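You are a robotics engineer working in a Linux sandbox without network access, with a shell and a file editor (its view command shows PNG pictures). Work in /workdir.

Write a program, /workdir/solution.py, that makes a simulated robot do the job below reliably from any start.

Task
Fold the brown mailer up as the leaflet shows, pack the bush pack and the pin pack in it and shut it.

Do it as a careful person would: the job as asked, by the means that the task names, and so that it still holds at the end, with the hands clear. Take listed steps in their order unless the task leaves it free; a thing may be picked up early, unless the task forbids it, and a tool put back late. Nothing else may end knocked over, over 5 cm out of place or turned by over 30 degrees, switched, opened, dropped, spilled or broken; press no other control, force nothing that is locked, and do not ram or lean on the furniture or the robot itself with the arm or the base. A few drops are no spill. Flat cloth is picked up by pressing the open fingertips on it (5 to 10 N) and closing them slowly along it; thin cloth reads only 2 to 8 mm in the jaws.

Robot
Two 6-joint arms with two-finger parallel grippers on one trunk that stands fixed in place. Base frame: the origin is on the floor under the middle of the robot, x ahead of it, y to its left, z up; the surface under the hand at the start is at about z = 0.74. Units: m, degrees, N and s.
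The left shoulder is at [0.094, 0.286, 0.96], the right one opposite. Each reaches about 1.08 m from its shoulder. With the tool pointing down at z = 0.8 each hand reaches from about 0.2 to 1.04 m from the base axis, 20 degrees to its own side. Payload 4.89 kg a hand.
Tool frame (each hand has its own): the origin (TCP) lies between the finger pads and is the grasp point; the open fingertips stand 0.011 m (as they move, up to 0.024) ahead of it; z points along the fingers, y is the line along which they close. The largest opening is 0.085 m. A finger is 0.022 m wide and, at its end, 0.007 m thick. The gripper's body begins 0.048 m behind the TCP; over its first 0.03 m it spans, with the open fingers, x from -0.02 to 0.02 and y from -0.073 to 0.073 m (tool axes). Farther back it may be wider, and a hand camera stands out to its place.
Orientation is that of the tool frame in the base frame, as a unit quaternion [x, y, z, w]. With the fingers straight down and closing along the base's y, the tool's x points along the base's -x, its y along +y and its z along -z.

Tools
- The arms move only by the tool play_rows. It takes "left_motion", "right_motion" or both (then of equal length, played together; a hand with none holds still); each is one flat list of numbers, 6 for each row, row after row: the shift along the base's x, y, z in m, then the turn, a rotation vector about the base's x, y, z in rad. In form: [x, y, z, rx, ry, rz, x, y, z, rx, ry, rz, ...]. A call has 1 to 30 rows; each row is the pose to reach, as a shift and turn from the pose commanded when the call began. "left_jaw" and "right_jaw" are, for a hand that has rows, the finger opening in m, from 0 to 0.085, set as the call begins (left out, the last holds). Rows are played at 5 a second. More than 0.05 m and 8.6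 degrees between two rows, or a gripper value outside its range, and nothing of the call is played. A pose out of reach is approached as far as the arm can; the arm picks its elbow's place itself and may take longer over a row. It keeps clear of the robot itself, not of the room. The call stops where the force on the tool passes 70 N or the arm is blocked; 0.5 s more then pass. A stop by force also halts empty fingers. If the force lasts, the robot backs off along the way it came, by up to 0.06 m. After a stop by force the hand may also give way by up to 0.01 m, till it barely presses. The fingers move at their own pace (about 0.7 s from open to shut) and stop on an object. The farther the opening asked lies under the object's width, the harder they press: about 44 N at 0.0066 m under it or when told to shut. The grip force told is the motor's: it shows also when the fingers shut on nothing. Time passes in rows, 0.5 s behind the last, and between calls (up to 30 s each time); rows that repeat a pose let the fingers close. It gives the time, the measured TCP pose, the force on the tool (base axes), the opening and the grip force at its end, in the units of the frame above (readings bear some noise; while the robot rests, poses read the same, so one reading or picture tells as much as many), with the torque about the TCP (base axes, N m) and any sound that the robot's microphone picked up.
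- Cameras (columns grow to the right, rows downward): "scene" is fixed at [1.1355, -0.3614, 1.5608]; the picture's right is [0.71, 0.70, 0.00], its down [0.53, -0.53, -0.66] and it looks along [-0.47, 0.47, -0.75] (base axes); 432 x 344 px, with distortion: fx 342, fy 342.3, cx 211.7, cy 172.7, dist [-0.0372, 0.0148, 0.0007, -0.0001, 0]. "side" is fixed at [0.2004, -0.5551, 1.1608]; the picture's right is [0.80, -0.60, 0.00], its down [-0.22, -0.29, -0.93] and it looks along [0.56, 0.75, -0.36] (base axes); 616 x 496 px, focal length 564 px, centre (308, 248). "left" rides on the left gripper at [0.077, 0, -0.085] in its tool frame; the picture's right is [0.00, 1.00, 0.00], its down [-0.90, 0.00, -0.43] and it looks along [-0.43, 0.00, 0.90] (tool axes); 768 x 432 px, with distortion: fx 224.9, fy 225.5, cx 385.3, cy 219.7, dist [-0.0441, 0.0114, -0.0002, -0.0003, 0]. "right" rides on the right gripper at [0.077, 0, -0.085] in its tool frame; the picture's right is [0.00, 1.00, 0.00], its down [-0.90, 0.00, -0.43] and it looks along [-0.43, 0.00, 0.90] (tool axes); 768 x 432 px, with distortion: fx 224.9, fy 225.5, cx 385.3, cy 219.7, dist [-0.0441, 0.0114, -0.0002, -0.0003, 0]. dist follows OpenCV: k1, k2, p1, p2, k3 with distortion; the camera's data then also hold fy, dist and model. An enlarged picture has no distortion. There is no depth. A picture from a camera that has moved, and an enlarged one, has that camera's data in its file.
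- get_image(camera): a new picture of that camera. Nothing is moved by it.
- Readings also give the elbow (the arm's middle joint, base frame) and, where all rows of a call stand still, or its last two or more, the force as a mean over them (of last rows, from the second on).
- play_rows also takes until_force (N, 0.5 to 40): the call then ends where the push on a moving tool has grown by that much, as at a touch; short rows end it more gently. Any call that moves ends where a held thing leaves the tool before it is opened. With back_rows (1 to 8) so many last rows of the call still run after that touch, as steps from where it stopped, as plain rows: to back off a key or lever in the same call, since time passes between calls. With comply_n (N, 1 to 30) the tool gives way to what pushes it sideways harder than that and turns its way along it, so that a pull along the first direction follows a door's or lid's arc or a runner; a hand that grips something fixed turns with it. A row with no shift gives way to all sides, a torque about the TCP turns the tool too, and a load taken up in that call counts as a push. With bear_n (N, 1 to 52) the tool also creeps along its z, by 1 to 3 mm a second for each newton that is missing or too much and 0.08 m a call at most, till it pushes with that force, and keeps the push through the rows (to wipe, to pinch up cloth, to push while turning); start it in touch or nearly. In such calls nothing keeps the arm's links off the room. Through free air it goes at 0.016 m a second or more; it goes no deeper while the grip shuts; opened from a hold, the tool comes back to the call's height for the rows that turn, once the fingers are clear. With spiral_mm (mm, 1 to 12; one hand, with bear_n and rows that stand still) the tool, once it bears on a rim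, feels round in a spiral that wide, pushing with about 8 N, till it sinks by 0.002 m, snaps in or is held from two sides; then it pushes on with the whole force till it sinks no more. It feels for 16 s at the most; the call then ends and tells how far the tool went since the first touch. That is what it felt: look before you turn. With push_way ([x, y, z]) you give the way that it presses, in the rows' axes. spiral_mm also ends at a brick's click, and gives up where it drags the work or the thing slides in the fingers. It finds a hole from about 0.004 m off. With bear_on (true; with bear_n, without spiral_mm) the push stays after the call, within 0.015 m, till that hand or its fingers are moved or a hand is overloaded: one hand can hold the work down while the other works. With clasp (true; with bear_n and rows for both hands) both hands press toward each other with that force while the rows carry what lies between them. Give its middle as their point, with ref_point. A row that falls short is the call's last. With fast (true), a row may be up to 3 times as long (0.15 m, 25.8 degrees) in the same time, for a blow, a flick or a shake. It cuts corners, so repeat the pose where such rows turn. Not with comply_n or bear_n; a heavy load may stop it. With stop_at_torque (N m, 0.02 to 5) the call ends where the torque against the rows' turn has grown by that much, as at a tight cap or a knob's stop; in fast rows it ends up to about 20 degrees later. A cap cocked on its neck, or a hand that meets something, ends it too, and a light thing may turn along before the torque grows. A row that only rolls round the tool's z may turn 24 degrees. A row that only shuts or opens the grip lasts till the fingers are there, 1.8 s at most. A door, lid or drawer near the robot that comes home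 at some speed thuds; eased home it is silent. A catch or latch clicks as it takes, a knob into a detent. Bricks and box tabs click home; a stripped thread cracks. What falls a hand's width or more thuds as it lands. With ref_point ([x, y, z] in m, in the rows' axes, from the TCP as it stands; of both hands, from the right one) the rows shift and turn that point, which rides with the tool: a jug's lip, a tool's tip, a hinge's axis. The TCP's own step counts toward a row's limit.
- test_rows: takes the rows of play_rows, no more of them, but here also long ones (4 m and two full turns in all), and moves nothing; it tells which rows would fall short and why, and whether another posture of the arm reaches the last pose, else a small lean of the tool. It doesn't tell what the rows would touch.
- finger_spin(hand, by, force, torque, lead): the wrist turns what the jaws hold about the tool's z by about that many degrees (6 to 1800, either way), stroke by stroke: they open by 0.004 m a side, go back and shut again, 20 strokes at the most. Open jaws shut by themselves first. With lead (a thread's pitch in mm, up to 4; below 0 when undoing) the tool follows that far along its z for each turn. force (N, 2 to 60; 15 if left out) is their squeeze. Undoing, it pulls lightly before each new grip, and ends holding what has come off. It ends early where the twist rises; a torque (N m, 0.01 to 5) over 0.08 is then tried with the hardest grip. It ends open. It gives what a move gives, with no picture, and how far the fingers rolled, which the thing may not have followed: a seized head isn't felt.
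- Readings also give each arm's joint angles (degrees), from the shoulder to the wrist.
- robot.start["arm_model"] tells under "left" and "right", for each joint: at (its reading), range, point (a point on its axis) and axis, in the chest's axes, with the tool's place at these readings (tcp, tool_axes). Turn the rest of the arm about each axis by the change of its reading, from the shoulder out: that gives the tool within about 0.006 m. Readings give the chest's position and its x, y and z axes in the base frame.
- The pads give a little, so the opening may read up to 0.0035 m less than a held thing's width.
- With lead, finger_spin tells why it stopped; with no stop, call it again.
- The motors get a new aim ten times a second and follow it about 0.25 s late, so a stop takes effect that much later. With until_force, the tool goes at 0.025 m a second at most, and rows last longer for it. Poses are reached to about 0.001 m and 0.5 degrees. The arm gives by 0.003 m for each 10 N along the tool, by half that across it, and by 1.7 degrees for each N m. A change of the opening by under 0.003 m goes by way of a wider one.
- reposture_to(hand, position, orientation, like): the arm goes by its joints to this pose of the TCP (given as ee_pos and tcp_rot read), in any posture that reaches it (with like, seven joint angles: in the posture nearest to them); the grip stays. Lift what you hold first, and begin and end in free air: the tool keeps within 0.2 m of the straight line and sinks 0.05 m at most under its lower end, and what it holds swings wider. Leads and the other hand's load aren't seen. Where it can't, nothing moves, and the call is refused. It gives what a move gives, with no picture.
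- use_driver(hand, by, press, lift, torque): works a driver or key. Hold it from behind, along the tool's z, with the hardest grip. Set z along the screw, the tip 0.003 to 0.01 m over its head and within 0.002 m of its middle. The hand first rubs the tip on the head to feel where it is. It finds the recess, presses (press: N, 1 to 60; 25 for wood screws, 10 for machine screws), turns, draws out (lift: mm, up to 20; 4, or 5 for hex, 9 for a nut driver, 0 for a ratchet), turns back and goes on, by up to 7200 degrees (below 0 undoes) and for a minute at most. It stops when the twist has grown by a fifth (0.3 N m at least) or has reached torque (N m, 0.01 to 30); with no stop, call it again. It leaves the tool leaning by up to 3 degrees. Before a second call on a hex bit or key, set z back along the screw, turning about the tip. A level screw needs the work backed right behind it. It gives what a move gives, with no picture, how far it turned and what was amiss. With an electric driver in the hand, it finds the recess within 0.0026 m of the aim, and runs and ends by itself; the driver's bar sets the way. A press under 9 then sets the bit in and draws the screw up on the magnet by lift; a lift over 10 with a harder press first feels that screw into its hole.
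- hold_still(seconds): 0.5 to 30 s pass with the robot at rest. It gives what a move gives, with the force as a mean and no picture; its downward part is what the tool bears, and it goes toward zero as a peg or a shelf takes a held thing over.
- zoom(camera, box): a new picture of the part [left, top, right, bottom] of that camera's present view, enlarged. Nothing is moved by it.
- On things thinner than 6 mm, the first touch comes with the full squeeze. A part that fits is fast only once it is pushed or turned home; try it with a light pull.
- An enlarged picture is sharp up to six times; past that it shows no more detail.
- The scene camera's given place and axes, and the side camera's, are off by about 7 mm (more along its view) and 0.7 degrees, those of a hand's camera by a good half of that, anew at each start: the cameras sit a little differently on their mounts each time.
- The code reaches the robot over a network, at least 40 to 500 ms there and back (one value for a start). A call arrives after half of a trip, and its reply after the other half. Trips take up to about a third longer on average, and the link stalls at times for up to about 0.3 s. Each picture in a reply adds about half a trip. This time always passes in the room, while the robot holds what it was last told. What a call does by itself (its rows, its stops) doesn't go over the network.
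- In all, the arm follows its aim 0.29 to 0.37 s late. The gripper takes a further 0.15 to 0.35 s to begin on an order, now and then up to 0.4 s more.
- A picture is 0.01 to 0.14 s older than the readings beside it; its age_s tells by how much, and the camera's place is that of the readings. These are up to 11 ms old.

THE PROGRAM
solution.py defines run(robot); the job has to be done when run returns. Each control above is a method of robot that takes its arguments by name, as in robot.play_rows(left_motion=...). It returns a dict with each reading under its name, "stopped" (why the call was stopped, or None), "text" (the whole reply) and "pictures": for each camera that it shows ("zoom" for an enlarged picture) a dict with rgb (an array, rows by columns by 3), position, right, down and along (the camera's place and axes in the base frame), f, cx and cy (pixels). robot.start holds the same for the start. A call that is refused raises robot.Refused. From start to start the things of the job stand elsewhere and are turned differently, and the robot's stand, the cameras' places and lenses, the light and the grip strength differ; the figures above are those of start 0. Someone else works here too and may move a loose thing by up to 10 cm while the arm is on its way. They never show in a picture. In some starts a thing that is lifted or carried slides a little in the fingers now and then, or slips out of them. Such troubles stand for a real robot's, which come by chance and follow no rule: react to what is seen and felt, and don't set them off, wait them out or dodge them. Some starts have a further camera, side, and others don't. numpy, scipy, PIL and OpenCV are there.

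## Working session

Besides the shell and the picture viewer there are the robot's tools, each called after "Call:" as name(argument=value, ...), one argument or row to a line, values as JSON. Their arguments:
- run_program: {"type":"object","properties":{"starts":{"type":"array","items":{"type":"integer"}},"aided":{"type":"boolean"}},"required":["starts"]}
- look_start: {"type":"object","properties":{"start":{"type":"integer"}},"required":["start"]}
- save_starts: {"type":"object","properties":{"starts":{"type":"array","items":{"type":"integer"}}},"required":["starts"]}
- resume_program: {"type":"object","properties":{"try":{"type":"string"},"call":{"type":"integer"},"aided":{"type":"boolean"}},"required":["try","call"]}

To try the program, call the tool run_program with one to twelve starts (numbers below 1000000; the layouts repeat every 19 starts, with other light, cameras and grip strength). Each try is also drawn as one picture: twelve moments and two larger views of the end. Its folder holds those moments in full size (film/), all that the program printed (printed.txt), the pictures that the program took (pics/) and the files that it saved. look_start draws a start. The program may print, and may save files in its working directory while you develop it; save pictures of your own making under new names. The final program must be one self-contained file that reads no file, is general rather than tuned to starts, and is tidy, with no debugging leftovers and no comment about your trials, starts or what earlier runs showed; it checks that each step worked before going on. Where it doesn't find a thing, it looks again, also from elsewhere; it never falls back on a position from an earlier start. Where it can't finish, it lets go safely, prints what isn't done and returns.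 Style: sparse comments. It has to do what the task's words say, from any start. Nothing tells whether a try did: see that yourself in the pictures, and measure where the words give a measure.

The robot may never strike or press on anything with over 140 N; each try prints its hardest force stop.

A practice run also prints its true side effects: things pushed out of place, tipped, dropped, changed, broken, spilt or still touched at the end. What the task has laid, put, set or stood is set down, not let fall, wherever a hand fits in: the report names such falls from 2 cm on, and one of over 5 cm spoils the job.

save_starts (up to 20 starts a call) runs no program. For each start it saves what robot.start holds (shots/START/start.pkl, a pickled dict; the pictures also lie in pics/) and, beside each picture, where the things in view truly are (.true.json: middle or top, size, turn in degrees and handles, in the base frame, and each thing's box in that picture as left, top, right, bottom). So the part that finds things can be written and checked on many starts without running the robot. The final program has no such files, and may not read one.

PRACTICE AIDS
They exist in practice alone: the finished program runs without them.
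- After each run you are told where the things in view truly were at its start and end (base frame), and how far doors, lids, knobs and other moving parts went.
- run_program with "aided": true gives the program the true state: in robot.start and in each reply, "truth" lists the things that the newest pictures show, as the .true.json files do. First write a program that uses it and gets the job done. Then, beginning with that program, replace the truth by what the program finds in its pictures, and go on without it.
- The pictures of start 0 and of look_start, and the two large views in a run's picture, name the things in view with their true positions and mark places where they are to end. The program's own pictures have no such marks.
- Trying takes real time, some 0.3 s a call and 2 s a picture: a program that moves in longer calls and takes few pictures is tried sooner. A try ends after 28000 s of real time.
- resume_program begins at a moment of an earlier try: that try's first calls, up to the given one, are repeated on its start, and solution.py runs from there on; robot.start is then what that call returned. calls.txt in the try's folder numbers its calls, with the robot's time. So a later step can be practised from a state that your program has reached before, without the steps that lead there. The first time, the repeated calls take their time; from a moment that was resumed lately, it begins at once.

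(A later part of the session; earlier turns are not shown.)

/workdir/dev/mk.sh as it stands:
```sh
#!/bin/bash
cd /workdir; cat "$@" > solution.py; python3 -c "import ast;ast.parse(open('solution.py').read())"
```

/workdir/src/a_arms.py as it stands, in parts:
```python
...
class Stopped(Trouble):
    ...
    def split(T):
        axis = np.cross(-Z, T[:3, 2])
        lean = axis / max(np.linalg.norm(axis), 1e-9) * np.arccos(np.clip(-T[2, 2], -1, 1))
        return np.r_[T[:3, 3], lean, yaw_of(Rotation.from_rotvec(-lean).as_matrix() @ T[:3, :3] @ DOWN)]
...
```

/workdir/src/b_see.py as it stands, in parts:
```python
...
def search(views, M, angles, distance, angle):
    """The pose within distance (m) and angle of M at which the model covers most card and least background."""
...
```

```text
truly, at the start (base frame, m): brown mailer middle [0.802, 0.097, 0.741], turned -5.0 degrees; bush pack middle [0.652, 0.462, 0.748], turned 94.0 degrees; brown mailer inside top [0.802, 0.101, 0.743], turned -5.0 degrees; pin pack middle [0.692, -0.061, 0.748], turned 148.0 degrees; brown mailer left lid wing middle [0.719, 0.265, 0.741], turned to 0.0 degrees (shut 90.0, open 0.0); brown mailer tuck flap middle [0.824, 0.33, 0.741], turned to -0.0 degrees (shut 90.0, open 0.0); brown mailer left back ear middle [0.702, 0.185, 0.741], turned to 0.0 degrees (shut 90.0, open 0.0); brown mailer lid middle [0.817, 0.256, 0.741], turned to -0.0 degrees (shut 90.0, open 0.0); brown mailer left front ear middle [0.687, 0.028, 0.741], turned to -0.0 degrees (shut 90.0, open 0.0); brown mailer left inner wall middle [0.621, 0.114, 0.741], turned to -0.0 degrees (shut 90.0, open 0.0); brown mailer left wall top middle [0.652, 0.111, 0.741], turned to -0.0 degrees (shut 90.0, open 0.0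); brown mailer back wall middle [0.809, 0.177, 0.741], turned to -0.0 degrees (shut 90.0, open 0.0); brown mailer left outer wall middle [0.685, 0.108, 0.741], turned to -0.0 degrees (shut 90.0, open 0.0); brown mailer front wall middle [0.794, 0.017, 0.741], turned to 0.0 degrees (shut 90.0, open 0.0); brown mailer right lid wing middle [0.914, 0.247, 0.741], turned to 0.0 degrees (shut 90.0, open 0.0); brown mailer right back ear middle [0.916, 0.165, 0.741], turned to 0.0 degrees (shut 90.0, open 0.0)
truly, at the end (base frame, m): brown mailer middle [0.624, 0.081, 0.741], turned -89.0 degrees; bush pack middle [0.621, 0.077, 0.767], turned 91.0 degrees; brown mailer inside top [0.628, 0.082, 0.743], turned -89.0 degrees; pin pack middle [0.627, 0.079, 0.751], turned 91.0 degrees; brown mailer left wall top middle [0.623, 0.167, 0.799], turned to 91.4 degrees (shut 90.0, open 0.0); brown mailer left front ear middle [0.594, 0.166, 0.769], turned to 89.4 degrees (shut 90.0, open 0.0); brown mailer left outer wall middle [0.623, 0.17, 0.771], turned to 89.5 degrees (shut 90.0, open 0.0); brown mailer left inner wall middle [0.623, 0.163, 0.771], turned to 87.9 degrees (shut 90.0, open 0.0); brown mailer left lid wing middle [0.625, 0.157, 0.776], turned to 92.9 degrees (shut 90.0, open 0.0); brown mailer left back ear middle [0.652, 0.167, 0.769], turned to 89.4 degrees (shut 90.0, open 0.0); brown mailer lid middle [0.626, 0.081, 0.797], turned to 92.3 degrees (shut 90.0, open 0.0); brown mailer front wall middle [0.573, 0.081, 0.77], turned to 90.3 degrees (shut 90.0, open 0.0); brown mailer tuck flap middle [0.576, 0.081, 0.77], turned to 87.1 degrees (shut 90.0, open 0.0); brown mailer back wall middle [0.676, 0.082, 0.771], turned to 90.2 degrees (shut 90.0,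 open 0.0)
truly, parts that move: brown mailer left lid wing turns from 90 (shut) to 0 (open) degrees: 0 at the start, 0 to 161 on the way, 92.9 at the end; brown mailer tuck flap turns from 90 (shut) to 0 (open) degrees: -0 at the start, -3.7 to 119.3 on the way, 87.1 at the end; brown mailer left back ear turns from 90 (shut) to 0 (open) degrees: 0 at the start, -46 to 150.3 on the way, 89.4 at the end; brown mailer lid turns from 90 (shut) to 0 (open) degrees: -0 at the start, -37.5 to 92.5 on the way, 92.3 at the end; brown mailer left front ear turns from 90 (shut) to 0 (open) degrees: -0 at the start, -55.4 to 154.5 on the way, 89.4 at the end; brown mailer left inner wall turns from 90 (shut) to 0 (open) degrees: -0 at the start, -0 to 109.3 on the way, 87.9 at the end; brown mailer left wall top turns from 90 (shut) to 0 (open) degrees: -0 at the start, -0 to 99.1 on the way, 91.4 at the end; brown mailer back wall turns from 90 (shut) to 0 (open) degrees: -0 at the start, -0 to 152.8 on the way, 90.2 at the end

start 258: the program ran to its end; ended at 778 s after 313 calls; force stops 0; side effects: none; picture: runs/037_start258/film.png
truly, at the start (base frame, m): brown mailer middle [0.783, -0.166, 0.741], turned -39.0 degrees; bush pack middle [0.757, 0.145, 0.748], turned 0.0 degrees; brown mailer inside top [0.785, -0.162, 0.743], turned -39.0 degrees; pin pack middle [0.846, -0.481, 0.748], turned 45.0 degrees; brown mailer left inner wall middle [0.641, -0.053, 0.741], turned to -0.0 degrees (shut 90.0, open 0.0); brown mailer left wall top middle [0.665, -0.072, 0.741], turned to -0.0 degrees (shut 90.0, open 0.0); brown mailer left back ear middle [0.748, -0.037, 0.741], turned to 0.0 degrees (shut 90.0, open 0.0); brown mailer left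 outer wall middle [0.691, -0.092, 0.741], turned to -0.0 degrees (shut 90.0, open 0.0); brown mailer left lid wing middle [0.806, 0.02, 0.741], turned to 0.0 degrees (shut 90.0, open 0.0); brown mailer front wall middle [0.733, -0.228, 0.741], turned to 0.0 degrees (shut 90.0, open 0.0); brown mailer left front ear middle [0.649, -0.16, 0.741], turned to -0.0 degrees (shut 90.0, open 0.0); brown mailer right front ear middle [0.817, -0.294, 0.741], turned to -0.0 degrees (shut 90.0, open 0.0); brown mailer back wall middle [0.833, -0.103, 0.741], turned to -0.0 degrees (shut 90.0, open 0.0)
truly, at the end (base frame, m): brown mailer middle [0.709, 0.082, 0.741], turned -91.0 degrees; bush pack middle [0.709, 0.086, 0.767], turned 88.0 degrees; brown mailer inside top [0.713, 0.081, 0.743], turned -91.0 degrees; pin pack middle [0.709, 0.083, 0.751], turned 90.0 degrees; brown mailer left wall top middle [0.71, 0.167, 0.799], turned to 93.3 degrees (shut 90.0, open 0.0); brown mailer left front ear middle [0.681, 0.167, 0.769], turned to 89.4 degrees (shut 90.0, open 0.0); brown mailer left outer wall middle [0.71, 0.17, 0.771], turned to 89.5 degrees (shut 90.0, open 0.0); brown mailer left inner wall middle [0.71, 0.163, 0.771], turned to 86.0 degrees (shut 90.0, open 0.0); brown mailer left lid wing middle [0.712, 0.157, 0.776], turned to 93.8 degrees (shut 90.0, open 0.0); brown mailer left back ear middle [0.739, 0.166, 0.769], turned to 89.4 degrees (shut 90.0, open 0.0); brown mailer front wall middle [0.657, 0.082, 0.77], turned to 90.5 degrees (shut 90.0, open 0.0); brown mailer tuck flap middle [0.66, 0.082, 0.77], turned to 87.0 degrees (shut 90.0, open 0.0); brown mailer lid middle [0.71, 0.082, 0.797], turned to 92.4 degrees (shut 90.0, open 0.0)
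truly, parts that move: brown mailer left inner wall turns from 90 (shut) to 0 (open) degrees: -0 at the start, -0 to 109.3 on the way, 86 at the end; brown mailer left wall top turns from 90 (shut) to 0 (open) degrees: -0 at the start, -0 to 99.3 on the way, 93.3 at the end; brown mailer left back ear turns from 90 (shut) to 0 (open) degrees: 0 at the start, -53.5 to 152 on the way, 89.4 at the end; brown mailer left outer wall turns from 90 (shut) to 0 (open) degrees: -0 at the start, -1.6 to 90.4 on the way, 89.5 at the end; brown mailer left lid wing turns from 90 (shut) to 0 (open) degrees: 0 at the start, 0 to 162.4 on the way, 93.8 at the end; brown mailer front wall turns from 90 (shut) to 0 (open) degrees: 0 at the start, 0 to 150.7 on the way, 90.5 at the end; brown mailer left front ear turns from 90 (shut) to 0 (open) degrees: -0 at the start, -36.5 to 157.4 on the way, 89.4 at the end; brown mailer right front ear turns from 90 (shut) to 0 (open) degrees: -0 at the start, -36.5 to 156.1 on the way, 89.4 at the end
retry 195 drag the mailer into place

start 261: the program ran to its end; ended at 755 s after 320 calls; force stops 0; side effects: none; picture: runs/037_start261/film.png
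truly, at the start (base frame, m): brown mailer middle [0.777, -0.06, 0.741], turned -85.0 degrees; bush pack middle [0.932, 0.207, 0.748], turned -159.0 degrees; brown mailer inside top [0.781, -0.059, 0.743], turned -85.0 degrees; pin pack middle [0.873, -0.523, 0.748], turned -107.0 degrees; brown mailer left front ear middle [0.689, 0.041, 0.741], turned to -0.0 degrees (shut 90.0, open 0.0); brown mailer right front ear middle [0.707, -0.173, 0.741], turned to -0.0 degrees (shut 90.0, open 0.0); brown mailer left inner wall middle [0.762, 0.121, 0.741], turned to -0.0 degrees (shut 90.0, open 0.0); brown mailer right inner wall middle [0.792, -0.24, 0.741], turned to -0.0 degrees (shut 90.0, open 0.0); brown mailer left wall top middle [0.765, 0.09, 0.741], turned to -0.0 degrees (shut 90.0, open 0.0); brown mailer left outer wall middle [0.767, 0.058, 0.741], turned to -0.0 degrees (shut 90.0, open 0.0); brown mailer right wall top middle [0.79, -0.209, 0.741], turned to -0.0 degrees (shut 90.0, open 0.0); brown mailer front wall middle [0.697, -0.066, 0.741], turned to 0.0 degrees (shut 90.0, open 0.0); brown mailer right outer wall middle [0.787, -0.177, 0.741], turned to -0.0 degrees (shut 90.0, open 0.0)
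truly, at the end (base frame, m): brown mailer middle [0.759, 0.081, 0.741], turned -89.0 degrees; bush pack middle [0.758, 0.083, 0.767], turned -89.0 degrees; brown mailer inside top [0.763, 0.081, 0.743], turned -89.0 degrees; pin pack middle [0.759, 0.082, 0.751], turned -88.0 degrees; brown mailer left wall top middle [0.757, 0.166, 0.799], turned to 91.3 degrees (shut 90.0, open 0.0); brown mailer left front ear middle [0.728, 0.165, 0.769], turned to 89.4 degrees (shut 90.0, open 0.0); brown mailer left outer wall middle [0.757, 0.17, 0.771], turned to 89.5 degrees (shut 90.0, open 0.0); brown mailer left inner wall middle [0.757, 0.162, 0.771], turned to 88.0 degrees (shut 90.0, open 0.0); brown mailer left lid wing middle [0.758, 0.157, 0.776], turned to 92.4 degrees (shut 90.0, open 0.0); brown mailer left back ear middle [0.786, 0.167, 0.769], turned to 89.5 degrees (shut 90.0, open 0.0); brown mailer front wall middle [0.707, 0.08, 0.77], turned to 89.3 degrees (shut 90.0, open 0.0); brown mailer tuck flap middle [0.71, 0.08, 0.769], turned to 88.1 degrees (shut 90.0, open 0.0); brown mailer lid middle [0.76, 0.081, 0.797], turned to 91.5 degrees (shut 90.0, open 0.0)
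truly, parts that move: brown mailer left front ear turns from 90 (shut) to 0 (open) degrees: -0 at the start, -33.7 to 156.3 on the way, 89.4 at the end; brown mailer right front ear turns from 90 (shut) to 0 (open) degrees: -0 at the start, -33.7 to 156 on the way, 89.4 at the end; brown mailer left inner wall turns from 90 (shut) to 0 (open) degrees: -0 at the start, -0 to 103.8 on the way, 88 at the end; brown mailer right inner wall turns from 90 (shut) to 0 (open) degrees: -0 at the start, -0 to 108.6 on the way, 90.6 at the end; brown mailer left wall top turns from 90 (shut) to 0 (open) degrees: -0 at the start, -0 to 99.3 on the way, 91.3 at the end; brown mailer left outer wall turns from 90 (shut) to 0 (open) degrees: -0 at the start, -1.5 to 90.4 on the way, 89.5 at the end; brown mailer right wall top turns from 90 (shut) to 0 (open) degrees: -0 at the start, -0.1 to 99.4 on the way, 88.6 at the end; brown mailer front wall turns from 90 (shut) to 0 (open) degrees: 0 at the start, 0 to 150 on the way, 89.3 at the end

start 264: the program ran to its end; ended at 782 s after 339 calls; force stops 0; side effects: none; picture: runs/037_start264/film.png
truly, at the start (base frame, m): brown mailer middle [0.775, -0.006, 0.741], turned -136.0 degrees; bush pack middle [0.715, 0.271, 0.748], turned -121.0 degrees; brown mailer inside top [0.778, -0.009, 0.743], turned -136.0 degrees; pin pack middle [0.652, -0.246, 0.748], turned 97.0 degrees; brown mailer right inner wall middle [0.644, -0.131, 0.741], turned to 0.0 degrees (shut 90.0, open 0.0); brown mailer right wall top middle [0.667, -0.11, 0.741], turned to -0.0 degrees (shut 90.0, open 0.0); brown mailer front wall middle [0.72, 0.052, 0.741], turned to 0.0 degrees (shut 90.0, open 0.0); brown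 mailer right outer wall middle [0.69, -0.087, 0.741], turned to -0.0 degrees (shut 90.0, open 0.0); brown mailer left front ear middle [0.798, 0.126, 0.741], turned to -0.0 degrees (shut 90.0, open 0.0); brown mailer right back ear middle [0.753, -0.137, 0.741], turned to 0.0 degrees (shut 90.0, open 0.0); brown mailer right front ear middle [0.643, -0.023, 0.741], turned to -0.0 degrees (shut 90.0, open 0.0); brown mailer right lid wing middle [0.815, -0.189, 0.741], turned to 0.0 degrees (shut 90.0, open 0.0); brown mailer left outer wall middle [0.86, 0.076, 0.741], turned to -0.0 degrees (shut 90.0, open 0.0); brown mailer left wall top middle [0.883, 0.098, 0.741], turned to -0.0 degrees (shut 90.0, open 0.0); brown mailer back wall middle [0.831, -0.064, 0.741], turned to -0.0 degrees (shut 90.0, open 0.0); brown mailer left inner wall middle [0.906, 0.12, 0.741], turned to -0.0 degrees (shut 90.0, open 0.0)
truly, at the end (base frame, m): brown mailer middle [0.71, 0.081, 0.741], turned -91.0 degrees; bush pack middle [0.71, 0.084, 0.767], turned -91.0 degrees; brown mailer inside top [0.714, 0.081, 0.743], turned -91.0 degrees; pin pack middle [0.71, 0.079, 0.751], turned 89.0 degrees; brown mailer left wall top middle [0.712, 0.166, 0.799], turned to 93.1 degrees (shut 90.0, open 0.0); brown mailer left front ear middle [0.682, 0.167, 0.769], turned to 89.4 degrees (shut 90.0, open 0.0); brown mailer left outer wall middle [0.712, 0.169, 0.771], turned to 89.5 degrees (shut 90.0, open 0.0); brown mailer left inner wall middle [0.712, 0.162, 0.771], turned to 86.2 degrees (shut 90.0, open 0.0); brown mailer left lid wing middle [0.713, 0.157, 0.776], turned to 93.4 degrees (shut 90.0, open 0.0); brown mailer left back ear middle [0.74, 0.165, 0.769], turned to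 89.5 degrees (shut 90.0, open 0.0); brown mailer front wall middle [0.658, 0.082, 0.77], turned to 89.6 degrees (shut 90.0, open 0.0); brown mailer tuck flap middle [0.661, 0.082, 0.769], turned to 87.8 degrees (shut 90.0, open 0.0); brown mailer lid middle [0.711, 0.081, 0.797], turned to 91.8 degrees (shut 90.0, open 0.0)
truly, parts that move: brown mailer right inner wall turns from 90 (shut) to 0 (open) degrees: 0 at the start, 0 to 109.1 on the way, 87.9 at the end; brown mailer right wall top turns from 90 (shut) to 0 (open) degrees: -0 at the start, -0.2 to 99.3 on the way, 91.3 at the end; brown mailer front wall turns from 90 (shut) to 0 (open) degrees: 0 at the start, 0 to 150.8 on the way, 89.6 at the end; brown mailer right outer wall turns from 90 (shut) to 0 (open) degrees: -0 at the start, -0 to 90.4 on the way, 89.5 at the end; brown mailer left front ear turns from 90 (shut) to 0 (open) degrees: -0 at the start, -36.8 to 159.3 on the way, 89.4 at the end; brown mailer right back ear turns from 90 (shut) to 0 (open) degrees: 0 at the start, -49.9 to 150.6 on the way, 89.4 at the end; brown mailer right front ear turns from 90 (shut) to 0 (open) degrees: -0 at the start, -36.8 to 158.1 on the way, 89.4 at the end; brown mailer right lid wing turns from 90 (shut) to 0 (open) degrees: 0 at the start, 0 to 163.6 on the way, 94 at the end

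start 265: the program ran to its end; ended at 756 s after 326 calls; force stops 0; side effects: none; picture: runs/037_start265/film.png
truly, at the start (base frame, m): brown mailer middle [0.848, 0.08, 0.741], turned 39.0 degrees; bush pack middle [0.8, 0.383, 0.748], turned 51.0 degrees; brown mailer inside top [0.845, 0.083, 0.743], turned 39.0 degrees; pin pack middle [0.785, -0.271, 0.748], turned -13.0 degrees; brown mailer tuck flap middle [0.701, 0.263, 0.741], turned to -0.0 degrees (shut 90.0, open 0.0); brown mailer left inner wall middle [0.706, -0.033, 0.741], turned to -0.0 degrees (shut 90.0, open 0.0); brown mailer left wall top middle [0.731, -0.014, 0.741], turned to -0.0 degrees (shut 90.0, open 0.0); brown mailer left front ear middle [0.813, -0.049, 0.741], turned to -0.0 degrees (shut 90.0, open 0.0); brown mailer lid middle [0.748, 0.204, 0.741], turned to -0.0 degrees (shut 90.0, open 0.0); brown mailer left lid wing middle [0.671, 0.143, 0.741], turned to 0.0 degrees (shut 90.0, open 0.0); brown mailer left outer wall middle [0.756, 0.007, 0.741], turned to -0.0 degrees (shut 90.0, open 0.0); brown mailer right lid wing middle [0.825, 0.266, 0.741], turned to 0.0 degrees (shut 90.0, open 0.0)
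truly, at the end (base frame, m): brown mailer middle [0.777, 0.083, 0.741], turned -88.0 degrees; bush pack middle [0.775, 0.087, 0.767], turned 91.0 degrees; brown mailer inside top [0.781, 0.083, 0.743], turned -88.0 degrees; pin pack middle [0.777, 0.083, 0.751], turned -88.0 degrees; brown mailer right lid wing middle [0.805, 0.008, 0.848], turned to 93.8 degrees (shut 90.0, open 0.0); brown mailer tuck flap middle [0.795, 0.084, 0.907], turned to 67.5 degrees (shut 90.0, open 0.0); brown mailer lid middle [0.824, 0.085, 0.849], turned to 3.2 degrees (shut 90.0, open 0.0); brown mailer right wall top middle [0.78, -0.002, 0.799], turned to 91.6 degrees (shut 90.0, open 0.0); brown mailer right back ear middle [0.808, -0.001, 0.769], turned to 89.5 degrees (shut 90.0, open 0.0); brown mailer right outer wall middle [0.78, -0.005, 0.771], turned to 89.5 degrees (shut 90.0, open 0.0); brown mailer right inner wall middle [0.779, 0.002, 0.771], turned to 87.7 degrees (shut 90.0, open 0.0); brown mailer back wall middle [0.828, 0.085, 0.771], turned to 91.3 degrees (shut 90.0, open 0.0); brown mailer right front ear middle [0.748, -0.003, 0.771], turned to 89.4 degrees (shut 90.0, open 0.0); brown mailer left lid wing middle [0.801, 0.16, 0.848], turned to 92.5 degrees (shut 90.0, open 0.0); brown mailer front wall middle [0.723, 0.082, 0.77], turned to 85.0 degrees (shut 90.0, open 0.0); brown mailer left wall top middle [0.775, 0.169, 0.799], turned to 92.0 degrees (shut 90.0, open 0.0)
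truly, parts that move: brown mailer tuck flap turns from 90 (shut) to 0 (open) degrees: -0 at the start, -2.4 to 114.7 on the way, 67.5 at the end; brown mailer left inner wall turns from 90 (shut) to 0 (open) degrees: -0 at the start, -0 to 108.7 on the way, 87.3 at the end; brown mailer left wall top turns from 90 (shut) to 0 (open) degrees: -0 at the start, -0.1 to 97.9 on the way, 92 at the end; brown mailer left front ear turns from 90 (shut) to 0 (open) degrees: -0 at the start, -38.8 to 157.4 on the way, 89.4 at the end; brown mailer lid turns from 90 (shut) to 0 (open) degrees: -0 at the start, -33.2 to 20.8 on the way, 3.2 at the end; brown mailer left lid wing turns from 90 (shut) to 0 (open) degrees: 0 at the start, 0 to 160.1 on the way, 92.5 at the end; brown mailer left outer wall turns from 90 (shut) to 0 (open) degrees: -0 at the start, -0.8 to 90.4 on the way, 89.5 at the end; brown mailer right lid wing turns from 90 (shut) to 0 (open) degrees: 0 at the start, 0 to 162.6 on the way, 93.8 at the end
retry 108 turn the mailer round
stopped 316 shut the lid a pose is out of reach
Not done: shutting it (a pose is out of reach).
The right hand could not draw back (a pose is out of reach).
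```

```bash
cd /workdir; python3 dev/lg.py 037_start265 306 330 v; echo; python3 dev/lg.py 037_start253 214 246; echo; python3 dev/lg.py 037_start253 268 290 n
```

```text
306 lid_forward bw=84 fw=85 lbe=89 llw=93 l=-13 rbe=89 rfe=89 riw=88 rlw=94 row=90 rwt=93 tf=44 bro[.778,.084,.742] -89 pin[.778,.084,.751] -89 l p-80,128,119 F1,1,-0 g0.0 
307 lid_forward bw=91 lwt=92 l=21 bro[.776,.084,.742] -88 pin[.776,.084,.751] -88 bus[.774,.087,.767] 92 l p-70,27,159 F-1,3,-0 g0.0 
308 lid_forward lfe=89 liw=87 l=3 bro[.777,.083,.742] -88 pin[.776,.083,.751] -88 bus[.775,.087,.767] 92 l p-155,83,271 F-1,0,0 g0.0 
309 photograph  pin[.777,.083,.751] -88 l p-130,-16,273 F0,-0,-0 g85.0 
310 photograph*get_   
310 # look 0.776,0.085,-88.3 err -1.7,-1.2,-0.3 q 0.92 bw=87/91 fw=89/87 l=4/4 f=42/42
311 shut  bus[.775,.087,.767] 91 l p14,49,216 F-1,-1,-1 g50.2 e4,1,0 
312 shut l=7 tf=103 bro[.777,.083,.741] -88 l p10,29,169 F-2,-2,4 g50.9 
313 shut tf=114  l p10,26,166 F-1,-2,3 g33.9 
314 leave_side   r p87,-32,59 F-0,1,-0 g31.4 
315 leave_side   r p90,-75,151 F1,-0,-1 g31.4 
316 backstop   r p64,89,46 F-1,-0,0 g0.0 e23,-3,5 right hand OOR: row 16 (row 16: joint 3 at its end (1 is at the shoulder); short by 0.022 m and 0.0 degrees)
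317 back_off tf=109  l p10,26,165 F1,-1,2 g46.4 
318 back_off l=3 tf=68  l p10,22,233 F1,0,-1 g46.0 
319 back_off   l p11,20,298 F0,-0,0 g46.0 
320 back_off   l p-323,-216,285 F-1,-2,-0 g46.0 e-1,0,-5 
321 back_off   r p80,94,58 F-1,0,0 g0.0 e-36,-15,-29 right hand OOR: row 2 (row 2: joint 3 at its end (1 is at the shoulder); short by 0.024 m and 0.0 degrees)
322 back_off   r p78,90,142 F0,-1,0 g0.0 e-1,-4,-158 right hand OOR: row 4 (row 4: joint 3 at its end (1 is at the shoulder); short by 0.013 m and 0.0 degrees)
323 back_off   l p-323,-216,286 F-1,0,1 g58.0 
324 back_off   l p-322,-216,291 F-0,1,-0 g58.0 
325 back_off   r p97,94,156 F-2,-0,-0 g0.0 e-34,-16,-28 right hand OOR: row 2 (row 2: joint 3 at its end (1 is at the shoulder); short by 0.025 m and 0.0 degrees)
326 back_off   r p99,90,192 F0,1,-0 g0.0 e2,-3,-108 right hand OOR: row 2 (row 2: joint 3 at its end (1 is at the shoulder); short by 0.012 m and 0.0 degrees)

214 photograph bw=89 fw=89 lbe=89 lfe=89 liw=85 low=90 lwt=95 rfe=89 riw=85 rwt=94 bro[.568,.082,.743] -90 t1 
215 # look 0.569,0.081,-90.7 err 1.2,0.5,-0.7 q 0.98 bw=90/88 fw=89/90 row=91/91 rr=90/90 riw=90/90
216 drag  bro[.661,.082,.744] -89 t1 l p-54,40,61 F1,-0,-1 g2.7 
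218 # look 0.661,0.080,-89.2 err 1.6,-0.3,-0.2 q 0.94 bw=90/87 fw=89/90
219 wing rbe=89  
220 wing bw=91 fw=91 rlw=75 row=90 bro[.661,.117,.743] -89 t1 
221 wing rlw=58 bro[.66,.116,.743] -89 t1 r p76,47,120 F2,-0,0 g12.2 
222 wing*hold   l p-55,-51,61 F-3,-1,0 g3.1 r p76,47,120 F2,1,-0 g12.2 
223 wing l=8 rlw=69 bro[.661,.116,.744] -89 t2 
224 wing l=2 rlw=37  
225 wing  bro[.66,.116,.743] -89 t1 
227 # look 0.660,0.115,-88.8 err 0.7,-0.5,0.2 q 0.93 bw=90/91 fw=89/89 rw=39/39
227 # RETRY fold the right wing
229 wing rlw=135 bro[.661,.116,.744] -89 t1 
230 wing rlw=159 bro[.66,.116,.742] -89 r p75,48,121 F1,1,-0 g13.1 
231 wing*hold   l p-20,-50,61 F-1,-0,-0 g3.4 r p75,48,121 F1,1,1 g13.1 
232 wing rlw=131 bro[.661,.116,.742] -89 t1 
233 wing bw=89 rlw=92 bro[.66,.116,.742] -89 
234 wing l=-1  
236 # look 0.660,0.115,-89.2 err 1.0,-0.5,-0.2 q 0.97 bw=90/90 fw=89/89 rw=95/95
237 hold   l p-20,-50,61 F1,0,-0 g2.5 
238 pinch_side  bro[.661,.116,.742] -89 
239 pinch_side  bro[.66,.116,.742] -89 
240 pinch_side riw=87 bro[.66,.115,.742] -89 t1 r p85,-31,60 F-3,-0,0 g9.8 
241 leave_front  bro[.66,.114,.742] -89 
244 # look 0.660,0.113,-89.1 err 0.5,-0.1,-0.1 q 0.90 bw=90/90 fw=89/87
246 wing llw=135 bro[.66,.114,.744] -89 

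268 find bw=85 fw=90 llw=94 lwt=94 l=-18 rbe=89 rfe=89 riw=87 rlw=92 row=90 rwt=93 tf=48  
269 photograph lbe=89 lfe=89 liw=86 low=90  
275 take  pin[.832,-.376,.748] 178 
276 take  pin[.832,-.376,.76] 178 
277 put_in  pin[.811,-.347,.748] 171 r p372,87,41 F1,0,-2 g0.0 e197,122,-3 LEFT 
```

```bash
cd /workdir; python3 dev/lg.py 037_start255 246 262 n; python3 dev/lg.py 037_start255 306 332 v; echo; python3 dev/lg.py 037_start256 190 300 '#' | grep look; grep survey runs/037_start256/log.txt | tail -1 | cut -c1-60; echo;  python3 dev/lg.py 037_start258 186 200 v
```

```text
246 photograph bw=84 lfe=89 liw=88 llw=93 low=90 lwt=92 rbe=89 rfe=89 riw=91 rlw=92 row=90 rwt=88  
250 take  pin[.771,-.339,.748] -169 
251 take  pin[.771,-.339,.76] -169 
252 put_in fw=88 l=-15 tf=48 pin[.75,-.229,.748] -133 r p228,-26,43 F1,-0,0 g0.0 e52,8,-1 LEFT 
258 photograph lbe=89  
306 shut bw=91 fw=83 liw=91 llw=93 l=3 rbe=90 rfe=89 riw=93 rlw=91 row=90 rwt=88 tf=46 pin[.762,.077,.751] -90 l p11,51,216 F-0,1,0 g49.9 
307 shut lwt=88 l=6 tf=107 bro[.76,.078,.741] -90 l p10,33,168 F-0,-1,4 g50.3 
308 shut tf=118  l p10,29,165 F-2,-1,4 g34.9 
309 leave_side   r p84,-32,60 F1,0,1 g31.7 
310 leave_side   r p84,-72,151 F-0,0,0 g31.7 
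311 backstop lbe=89 bus[.761,.074,.767] -91 r p41,91,40 F-0,-0,0 g0.0 
312 backstop  bus[.76,.074,.767] -91 r p41,70,40 F-0,3,-0 g0.0 
313 shut l=57 bro[.759,.078,.741] -90 pin[.761,.077,.751] -90 l p10,-37,105 F-1,-2,4 g35.6 
314 shut l=68 tf=99  l p10,-29,107 F-0,-4,6 g35.2 
315 shut  bro[.751,.079,.741] -90 pin[.753,.078,.751] -90 bus[.752,.075,.767] -91 l p10,-44,101 F0,-0,1 g60.5 
316 shut l=87 tf=92  l p10,-44,80 F-0,-0,3 g60.8 
317 shut l=68 tf=99  l p10,-44,104 F0,-0,-0 g59.9 
318 shut l=66 tf=117 bro[.756,.079,.742] -90 pin[.758,.078,.751] -89 bus[.756,.075,.767] -91 l p10,-34,112 F-1,-4,7 g25.0 e0,0,3 
319 shut bw=87 l=96 tf=83 bro[.757,.079,.741] -90 pin[.759,.078,.751] -89 bus[.758,.075,.767] -91 l p10,-34,81 F1,-0,2 g0.0 LEFT 
320 shut   l p10,-35,80 F2,0,3 g0.0 
321 shut l=92 tf=86  l p10,-35,94 F-0,1,0 g0.0 
322 shut lfe=90 pin[.759,.078,.751] -90 bus[.757,.075,.767] -91 l p25,-92,69 F0,0,0 g0.0 
323 shut bw=89 fw=91 l=90 tf=90 bro[.76,.078,.742] -90 pin[.762,.077,.751] -89 bus[.761,.074,.767] -91 l p26,-67,69 F1,-7,1 g0.0 
324 shut  bro[.758,.078,.741] -90 pin[.76,.077,.751] -90 bus[.759,.074,.767] -91 l p25,-80,69 F-1,0,0 g0.0 
325 shut   l p11,-35,223 F1,-1,-0 g0.0 r p191,9,190 F0,-0,0 g0.0 
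326 photograph low=90  l p-206,26,160 F-0,1,1 g84.8 r p206,25,159 F0,1,-1 g84.8 
327 photograph*get_   
328 photograph*get_   
328 # look 0.758,0.077,-90.5 err 0.8,-0.1,-0.5 q 0.96 bw=91/89 fw=89/89 l=87/87 f=89/89
329 back_off   l p-206,26,160 F-0,0,0 g84.8 
330 back_off   l p-264,17,195 F0,-0,0 g84.8 
331 back_off   l p-265,17,299 F-1,-0,-0 g84.8 
332 back_off   l p-321,-212,289 F0,1,-0 g84.8 

198 # look 0.663,0.080,-89.6 err -0.5,0.6,-0.6 q 1.00 bw=89/89 fw=90/92 rw=94/94
206 # look 0.663,0.080,-89.3 err -0.5,1.1,0.7 q 0.94 bw=89/90 fw=90/87
215 # look 0.663,0.081,-89.4 err -0.5,1.1,0.6 q 0.93 bw=89/88 fw=90/87 lw=94/94
223 # look 0.664,0.081,-89.4 err -0.6,0.8,0.6 q 0.94 bw=89/84 fw=90/87 f=49/49 l=-18/-18
229 # look 0.663,0.081,-89.5 err -0.7,0.6,0.5 q 0.99 bw=89/85 fw=90/88
247 # look 0.622,0.080,-88.8 err -0.4,-3.8,0.2 q 0.90 bw=89/80 fw=90/88
265 # look 0.626,0.080,-88.6 err -0.2,-0.3,0.4 q 0.97 bw=89/84 fw=90/84
274 # look 0.626,0.082,-88.5 err -0.4,-0.3,0.5 q 0.92 bw=89/91 fw=90/86 l=4/4 f=43/43
296 # look 0.624,0.082,-89.0 err -1.1,0.5,-0.0 q 0.92 bw=89/90 fw=90/90 l=87/87 f=89/89
18 # survey edge 0.552 q [0.94] [[-2.9, -0.4, -0.6, -2.9, 3.

186 photograph bw=89 fw=89 lbe=89 lfe=89 liw=85 low=90 lwt=95 rfe=89 riw=98 rwt=81 bro[.619,.0,.743] -90 t1 r p129,-16,272 F0,0,-1 g85.3 
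187 photograph*get_  bro[.619,.001,.743] -90 t1 
187 # look 0.620,0.000,-90.4 err 0.5,1.0,-0.4 q 0.98 bw=91/88 fw=88/89 row=90/90 rr=90/90 riw=90/90
188 press_ridge rbe=89 row=90 bro[.619,.001,.744] -90 t1 r p84,-10,89 F1,0,0 g0.0 
189 press_ridge riw=84 rwt=95 bro[.619,.001,.743] -90 t1 r p84,-11,85 F-0,-2,17 g0.0 e-0,0,8 
190 press_ridge  bro[.619,.001,.744] -90 t1 r p85,-12,153 F0,0,0 g0.0 
191 photograph   r p130,-15,272 F-1,-1,0 g85.3 
192 photograph*get_  bro[.619,.001,.743] -90 t1 
192 # look 0.620,0.000,-90.4 err 0.6,0.9,-0.4 q 0.96 bw=91/88 fw=88/89 row=91/91 rr=90/90 riw=90/90
193 drag  bro[.709,.074,.742] -89 l p-135,36,62 F-1,-0,0 g2.7 
194 photograph   r p128,-16,271 F0,-0,-1 g85.3 
195 photograph*get_   
195 # look 0.709,0.074,-89.6 err 0.4,0.3,-0.6 q 0.99 bw=91/89 fw=88/90
195 # RETRY drag the mailer into place
196 drag  bro[.71,.08,.742] -90 l p-69,-51,62 F0,0,0 g2.7 
197 photograph   r p129,-15,272 F-0,1,0 g85.3 
198 photograph*get_   
198 # look 0.710,0.080,-90.1 err -0.0,-0.1,-0.1 q 0.97 bw=91/88 fw=88/89
199 wing   r p126,94,132 F-0,0,-0 g39.8 
200 wing rlw=134 bro[.71,.08,.743] -89 r p73,41,120 F1,-0,-0 g39.8 
```

```bash
cd /workdir; for s in 255 265 247 261; do echo $s $(python3 - <<E
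import re
last=None
for l in open('runs/037_start$s/log.txt'):
    m=re.search(r' fw=(\d+) ',l)
    if m and '#' not in l and int(l.split()[0])>170:
        v=int(m.group(1))
        if last is None or abs(v-last)>=2: print(l.split()[0],l.split()[2].split('/')[-1],v); last=v
E
); done; python3 dev/lg.py 037_start256 229 247 v | cut -c1-170
```

```text
255 171 pinch_front: 89 273 put_in: 83 323 shut: 91
265 171 fold_it: 89 204 raise_side: 87 210 latch_side: 90 227 wing: 88 278 put_in: 85
247 171 photograph: 90 174 nudge_back_wall: 93 175 nudge_back_wall: 90 211 raise_side: 88 285 put_in: 83 334 shut: 89
261 171 photograph: 90 184 raise_side: 88 207 wing: 90 299 shut: 88
229 photograph*get_ lfe=89 liw=86 llw=93 low=90 lwt=93 l=-16 rfe=89 riw=87 rlw=94 row=90 rwt=93 tf=48  
229 # look 0.663,0.081,-89.5 err -0.7,0.6,0.5 q 0.99 bw=89/85 fw=90/88
230 find bw=85 fw=88 rbe=89  l p-320,-110,289 F0,0,0 g85.1 
231 photograph lbe=89  r p473,188,147 F-0,0,-0 g85.1 
232 photograph*get_   
232 # pin pack 0.81 0.832,-0.374,-30 err 1
233 photograph   r p457,166,75 F-0,-0,1 g85.1 
234 photograph*get_   
234 # pin pack 0.87 0.832,-0.374,-30 err 1
235 take   r p456,165,55 F0,0,-0 g70.6 
236 take   r p456,164,29 F-0,1,-0 g70.6 
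237 take   r p456,164,29 F0,1,-0 g44.0 
238 take  pin[.834,-.375,.76] 150 r p456,165,42 F-1,-0,-1 g44.0 
239 put_in  pin[.628,-.098,.764] 90 r p175,-36,45 F0,-1,-2 g44.0 
240 put_in  pin[.662,.078,.772] 91 r p-1,-0,53 F-0,0,-1 g44.0 
241 put_in  bro[.661,.08,.741] -90 pin[.663,.078,.751] 91 r p-1,0,32 F0,-1,0 g44.0 touch
242 put_in fw=84 liw=88 bro[.662,.08,.742] -89 pin[.664,.078,.751] 91 r p-1,-1,32 F-0,0,-2 g49.6 
243 put_in  bro[.627,.08,.821] -89 pin[.629,.078,.83] 91 r p-0,-35,111 F-0,-0,-2 g50.0 
244 put_in l=-18 tf=46 bro[.626,.08,.741] -89 pin[.628,.077,.751] 91 r p111,-73,222 F-1,0,0 g51.2 
245 photograph   l p-129,-14,272 F-1,-0,0 g85.1 r p128,-17,272 F1,0,0 g85.1 
246 photograph*get_   
247 photograph*get_   
247 # look 0.622,0.080,-88.8 err -0.4,-3.8,0.2 q 0.90 bw=89/80 fw=90/88
247 # pin pack 0.98 0.628,0.078,-90 err 1
247 # pin pack 0.95 0.628,0.078,-90 err 1
247 # pin pack 0.98 0.628,0.078,-90 err 1
247 # pin pack 0.95 0.628,0.078,-90 err 1
```

```bash
cd /workdir; python3 dev/mkr.py 037_start253 219 left "M=j.M; sx=1; up=np.array([1,0,.75]); ff=np.sign(frame(-up,Z)[:,1]@-Y)
def arc(a):
    c, s = cs(a)
    out, r = np.array([sx * s, c, 0]), np.interp(a, [50, 90], [40, 33])
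    return tool(M, np.array([sx * (77 + r * c), 52.5 - r * s, 112]) + 1.5 * out, up, Z, 40, touch=out, y=20 * ff)
for a in span(-20,90,14): j.go({'right':arc(a),'left':j.aim['left']},step=12)"; sed -n 217,222p runs/037_start253/calls.txt; grep -E "^22[0-1] " runs/037_start253/log.txt | cut -c1-400
```

```text
217 608.5 s play_rows
218 608.9 s get_image
219 614.3 s play_rows
220 619.4 s play_rows
221 621.3 s play_rows
222 625.3 s hold_still
220 619s fold_up/wing: bw=91 fw=91 lbe=90 lfe=90 liw=85 low=90 lwt=94 rbe=90 riw=86 rlw=75 row=90 rwt=94 bro[0.661, 0.117, 0.743] -89.0 t1 |r p73.9,41.3,119.3 F1.8,-0.5,0.5 g40.5 e0.9,-0.7,-0.2 
221 621s fold_up/wing: bw=91 fw=91 lbe=90 lfe=90 liw=85 low=90 lwt=94 rbe=90 riw=86 rlw=58 row=90 rwt=94 bro[0.66, 0.116, 0.743] -89.0 t1 |r p75.5,47.1,120.2 F2.4,-0.3,0.1 g12.2 e1.1,-0.9,-0.4 
```

Call:
resume_program(
  try="037_start253",
  call=219,
  aided=true,
)

```text
start 253: the program ran to its end; ended at 614 s after 9 calls; force stops 0; side effects: spares box front is still touched; spares box right dust is still touched; picture: runs/038_start253/film.png
truly, at the start (base frame, m): brown mailer middle [0.71, 0.037, 0.741], turned 128.0 degrees; bush pack middle [0.682, 0.317, 0.748], turned -108.0 degrees; brown mailer inside top [0.706, 0.034, 0.743], turned 128.0 degrees; pin pack middle [0.822, -0.2, 0.748], turned 179.0 degrees; brown mailer tuck flap middle [0.525, -0.108, 0.741], turned to -0.0 degrees (shut 90.0, open 0.0); brown mailer lid middle [0.584, -0.062, 0.741], turned to -0.0 degrees (shut 90.0, open 0.0); brown mailer left lid wing middle [0.644, -0.139, 0.741], turned to 0.0 degrees (shut 90.0, open 0.0); brown mailer right lid wing middle [0.523, 0.016, 0.741], turned to 0.0 degrees (shut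 90.0, open 0.0); brown mailer back wall middle [0.646, -0.013, 0.741], turned to -0.0 degrees (shut 90.0, open 0.0); brown mailer right inner wall middle [0.598, 0.18, 0.741], turned to 0.0 degrees (shut 90.0, open 0.0); brown mailer left back ear middle [0.713, -0.097, 0.741], turned to 0.0 degrees (shut 90.0, open 0.0); brown mailer right wall top middle [0.617, 0.155, 0.741], turned to -0.0 degrees (shut 90.0, open 0.0); brown mailer right front ear middle [0.706, 0.17, 0.741], turned to -0.0 degrees (shut 90.0, open 0.0); brown mailer right back ear middle [0.581, 0.073, 0.741], turned to 0.0 degrees (shut 90.0, open 0.0); brown mailer right outer wall middle [0.637, 0.129, 0.741], turned to -0.0 degrees (shut 90.0, open 0.0); brown mailer left outer wall middle [0.782, -0.056, 0.741], turned to -0.0 degrees (shut 90.0, open 0.0)
truly, at the end (base frame, m): brown mailer middle [0.661, 0.081, 0.744], turned -89.0 degrees; bush pack middle [0.731, 0.377, 0.748], turned -108.0 degrees; brown mailer inside top [0.665, 0.081, 0.746], turned -89.0 degrees; pin pack middle [0.833, -0.375, 0.748], turned 178.0 degrees; brown mailer right lid wing middle [0.687, 0.003, 0.849], turned to 88.4 degrees (shut 90.0, open 0.0); brown mailer left front ear middle [0.63, 0.166, 0.773], turned to 89.4 degrees (shut 90.0, open 0.0); brown mailer left wall top middle [0.66, 0.166, 0.803], turned to 94.1 degrees (shut 90.0, open 0.0); brown mailer front wall middle [0.609, 0.08, 0.773], turned to 89.7 degrees (shut 90.0, open 0.0); brown mailer left inner wall middle [0.66, 0.162, 0.774], turned to 85.2 degrees (shut 90.0, open 0.0); brown mailer left outer wall middle [0.659, 0.17, 0.774], turned to 89.5 degrees (shut 90.0, open 0.0); brown mailer right wall top middle [0.662, -0.004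, 0.801], turned to 92.1 degrees (shut 90.0, open 0.0); brown mailer left back ear middle [0.688, 0.167, 0.772], turned to 89.5 degrees (shut 90.0, open 0.0); brown mailer right back ear middle [0.69, -0.004, 0.77], turned to 89.5 degrees (shut 90.0, open 0.0); brown mailer right outer wall middle [0.662, -0.008, 0.773], turned to 89.5 degrees (shut 90.0, open 0.0); brown mailer right inner wall middle [0.662, 0.0, 0.773], turned to 87.2 degrees (shut 90.0, open 0.0); brown mailer lid middle [0.707, 0.081, 0.851], turned to 3.8 degrees (shut 90.0, open 0.0)
truly, parts that move: brown mailer tuck flap turns from 90 (shut) to 0 (open) degrees: -0 at the start, -4 to 0.9 on the way, 0.6 at the end; brown mailer lid turns from 90 (shut) to 0 (open) degrees: -0 at the start, -13.3 to 7.5 on the way, 3.8 at the end; brown mailer left lid wing turns from 90 (shut) to 0 (open) degrees: 0 at the start, 0 to 7.2 on the way, 1.2 at the end; brown mailer right lid wing turns from 90 (shut) to 0 (open) degrees: 0 at the start, 0 to 88.4 on the way, 88.4 at the end; brown mailer back wall turns from 90 (shut) to 0 (open) degrees: -0 at the start, -0 to 153 on the way, 91.3 at the end; brown mailer right inner wall turns from 90 (shut) to 0 (open) degrees: 0 at the start, 0 to 109.7 on the way, 87.2 at the end; brown mailer left back ear turns from 90 (shut) to 0 (open) degrees: 0 at the start, -46.8 to 148.8 on the way, 89.5 at the end; brown mailer right wall top turns from 90 (shut) to 0 (open) degrees: -0 at the start, -0.2 to 99.1 on the way, 92.1 at the end
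```

```bash
cd /workdir; python3 dev/lg.py 038_start253 0 190 v
```

```text
1  bw=88 fw=90 lbe=89 lfe=89 liw=85 low=90 lwt=94 rbe=89 rwt=92 bro[.661,.081,.744] -89 t1 pin[.833,-.375,.748] 178 bus[.731,.377,.748] -108 l p-56,-51,61 F-0,0,-0 g2.8 r p127,94,132 F-1,1,0 g40.2 
2  l=2 rlw=4 bro[.66,.08,.744] -90 t1 l p-56,-51,61 F0,-0,-1 g3.2 r p133,86,128 F-0,-1,0 g39.8 
3  bw=90 l=4 rlw=8  l p-55,-52,61 F1,-1,-0 g3.2 r p138,75,122 F-1,2,0 g39.8 
4  rlw=12 row=90 bro[.66,.081,.743] -90 t1 l p-55,-52,60 F0,-2,-1 g3.2 r p138,66,119 F0,2,1 g39.8 
5  riw=87 rlw=22 bro[.66,.081,.744] -90 t1 l p-56,-52,60 F-1,-1,-2 g3.2 r p136,57,118 F1,3,2 g39.8 
6  rlw=37 bro[.661,.081,.744] -89 t1 l p-56,-52,61 F-2,-2,-0 g2.8 r p129,50,118 F3,0,0 g39.8 
7  rlw=54 bro[.661,.082,.744] -89 t1 l p-56,-51,61 F-3,-0,-1 g2.8 r p121,46,118 F3,0,-0 g39.8 
8  rlw=72 bro[.661,.082,.743] -89 t1 l p-56,-51,60 F-3,-0,-1 g3.4 r p112,44,117 F3,-0,2 g39.8 
9  rlw=88 bro[.66,.081,.744] -89 t1 l p-56,-52,61 F-1,-2,0 g3.2 r p104,39,118 F1,1,0 g39.9 
```

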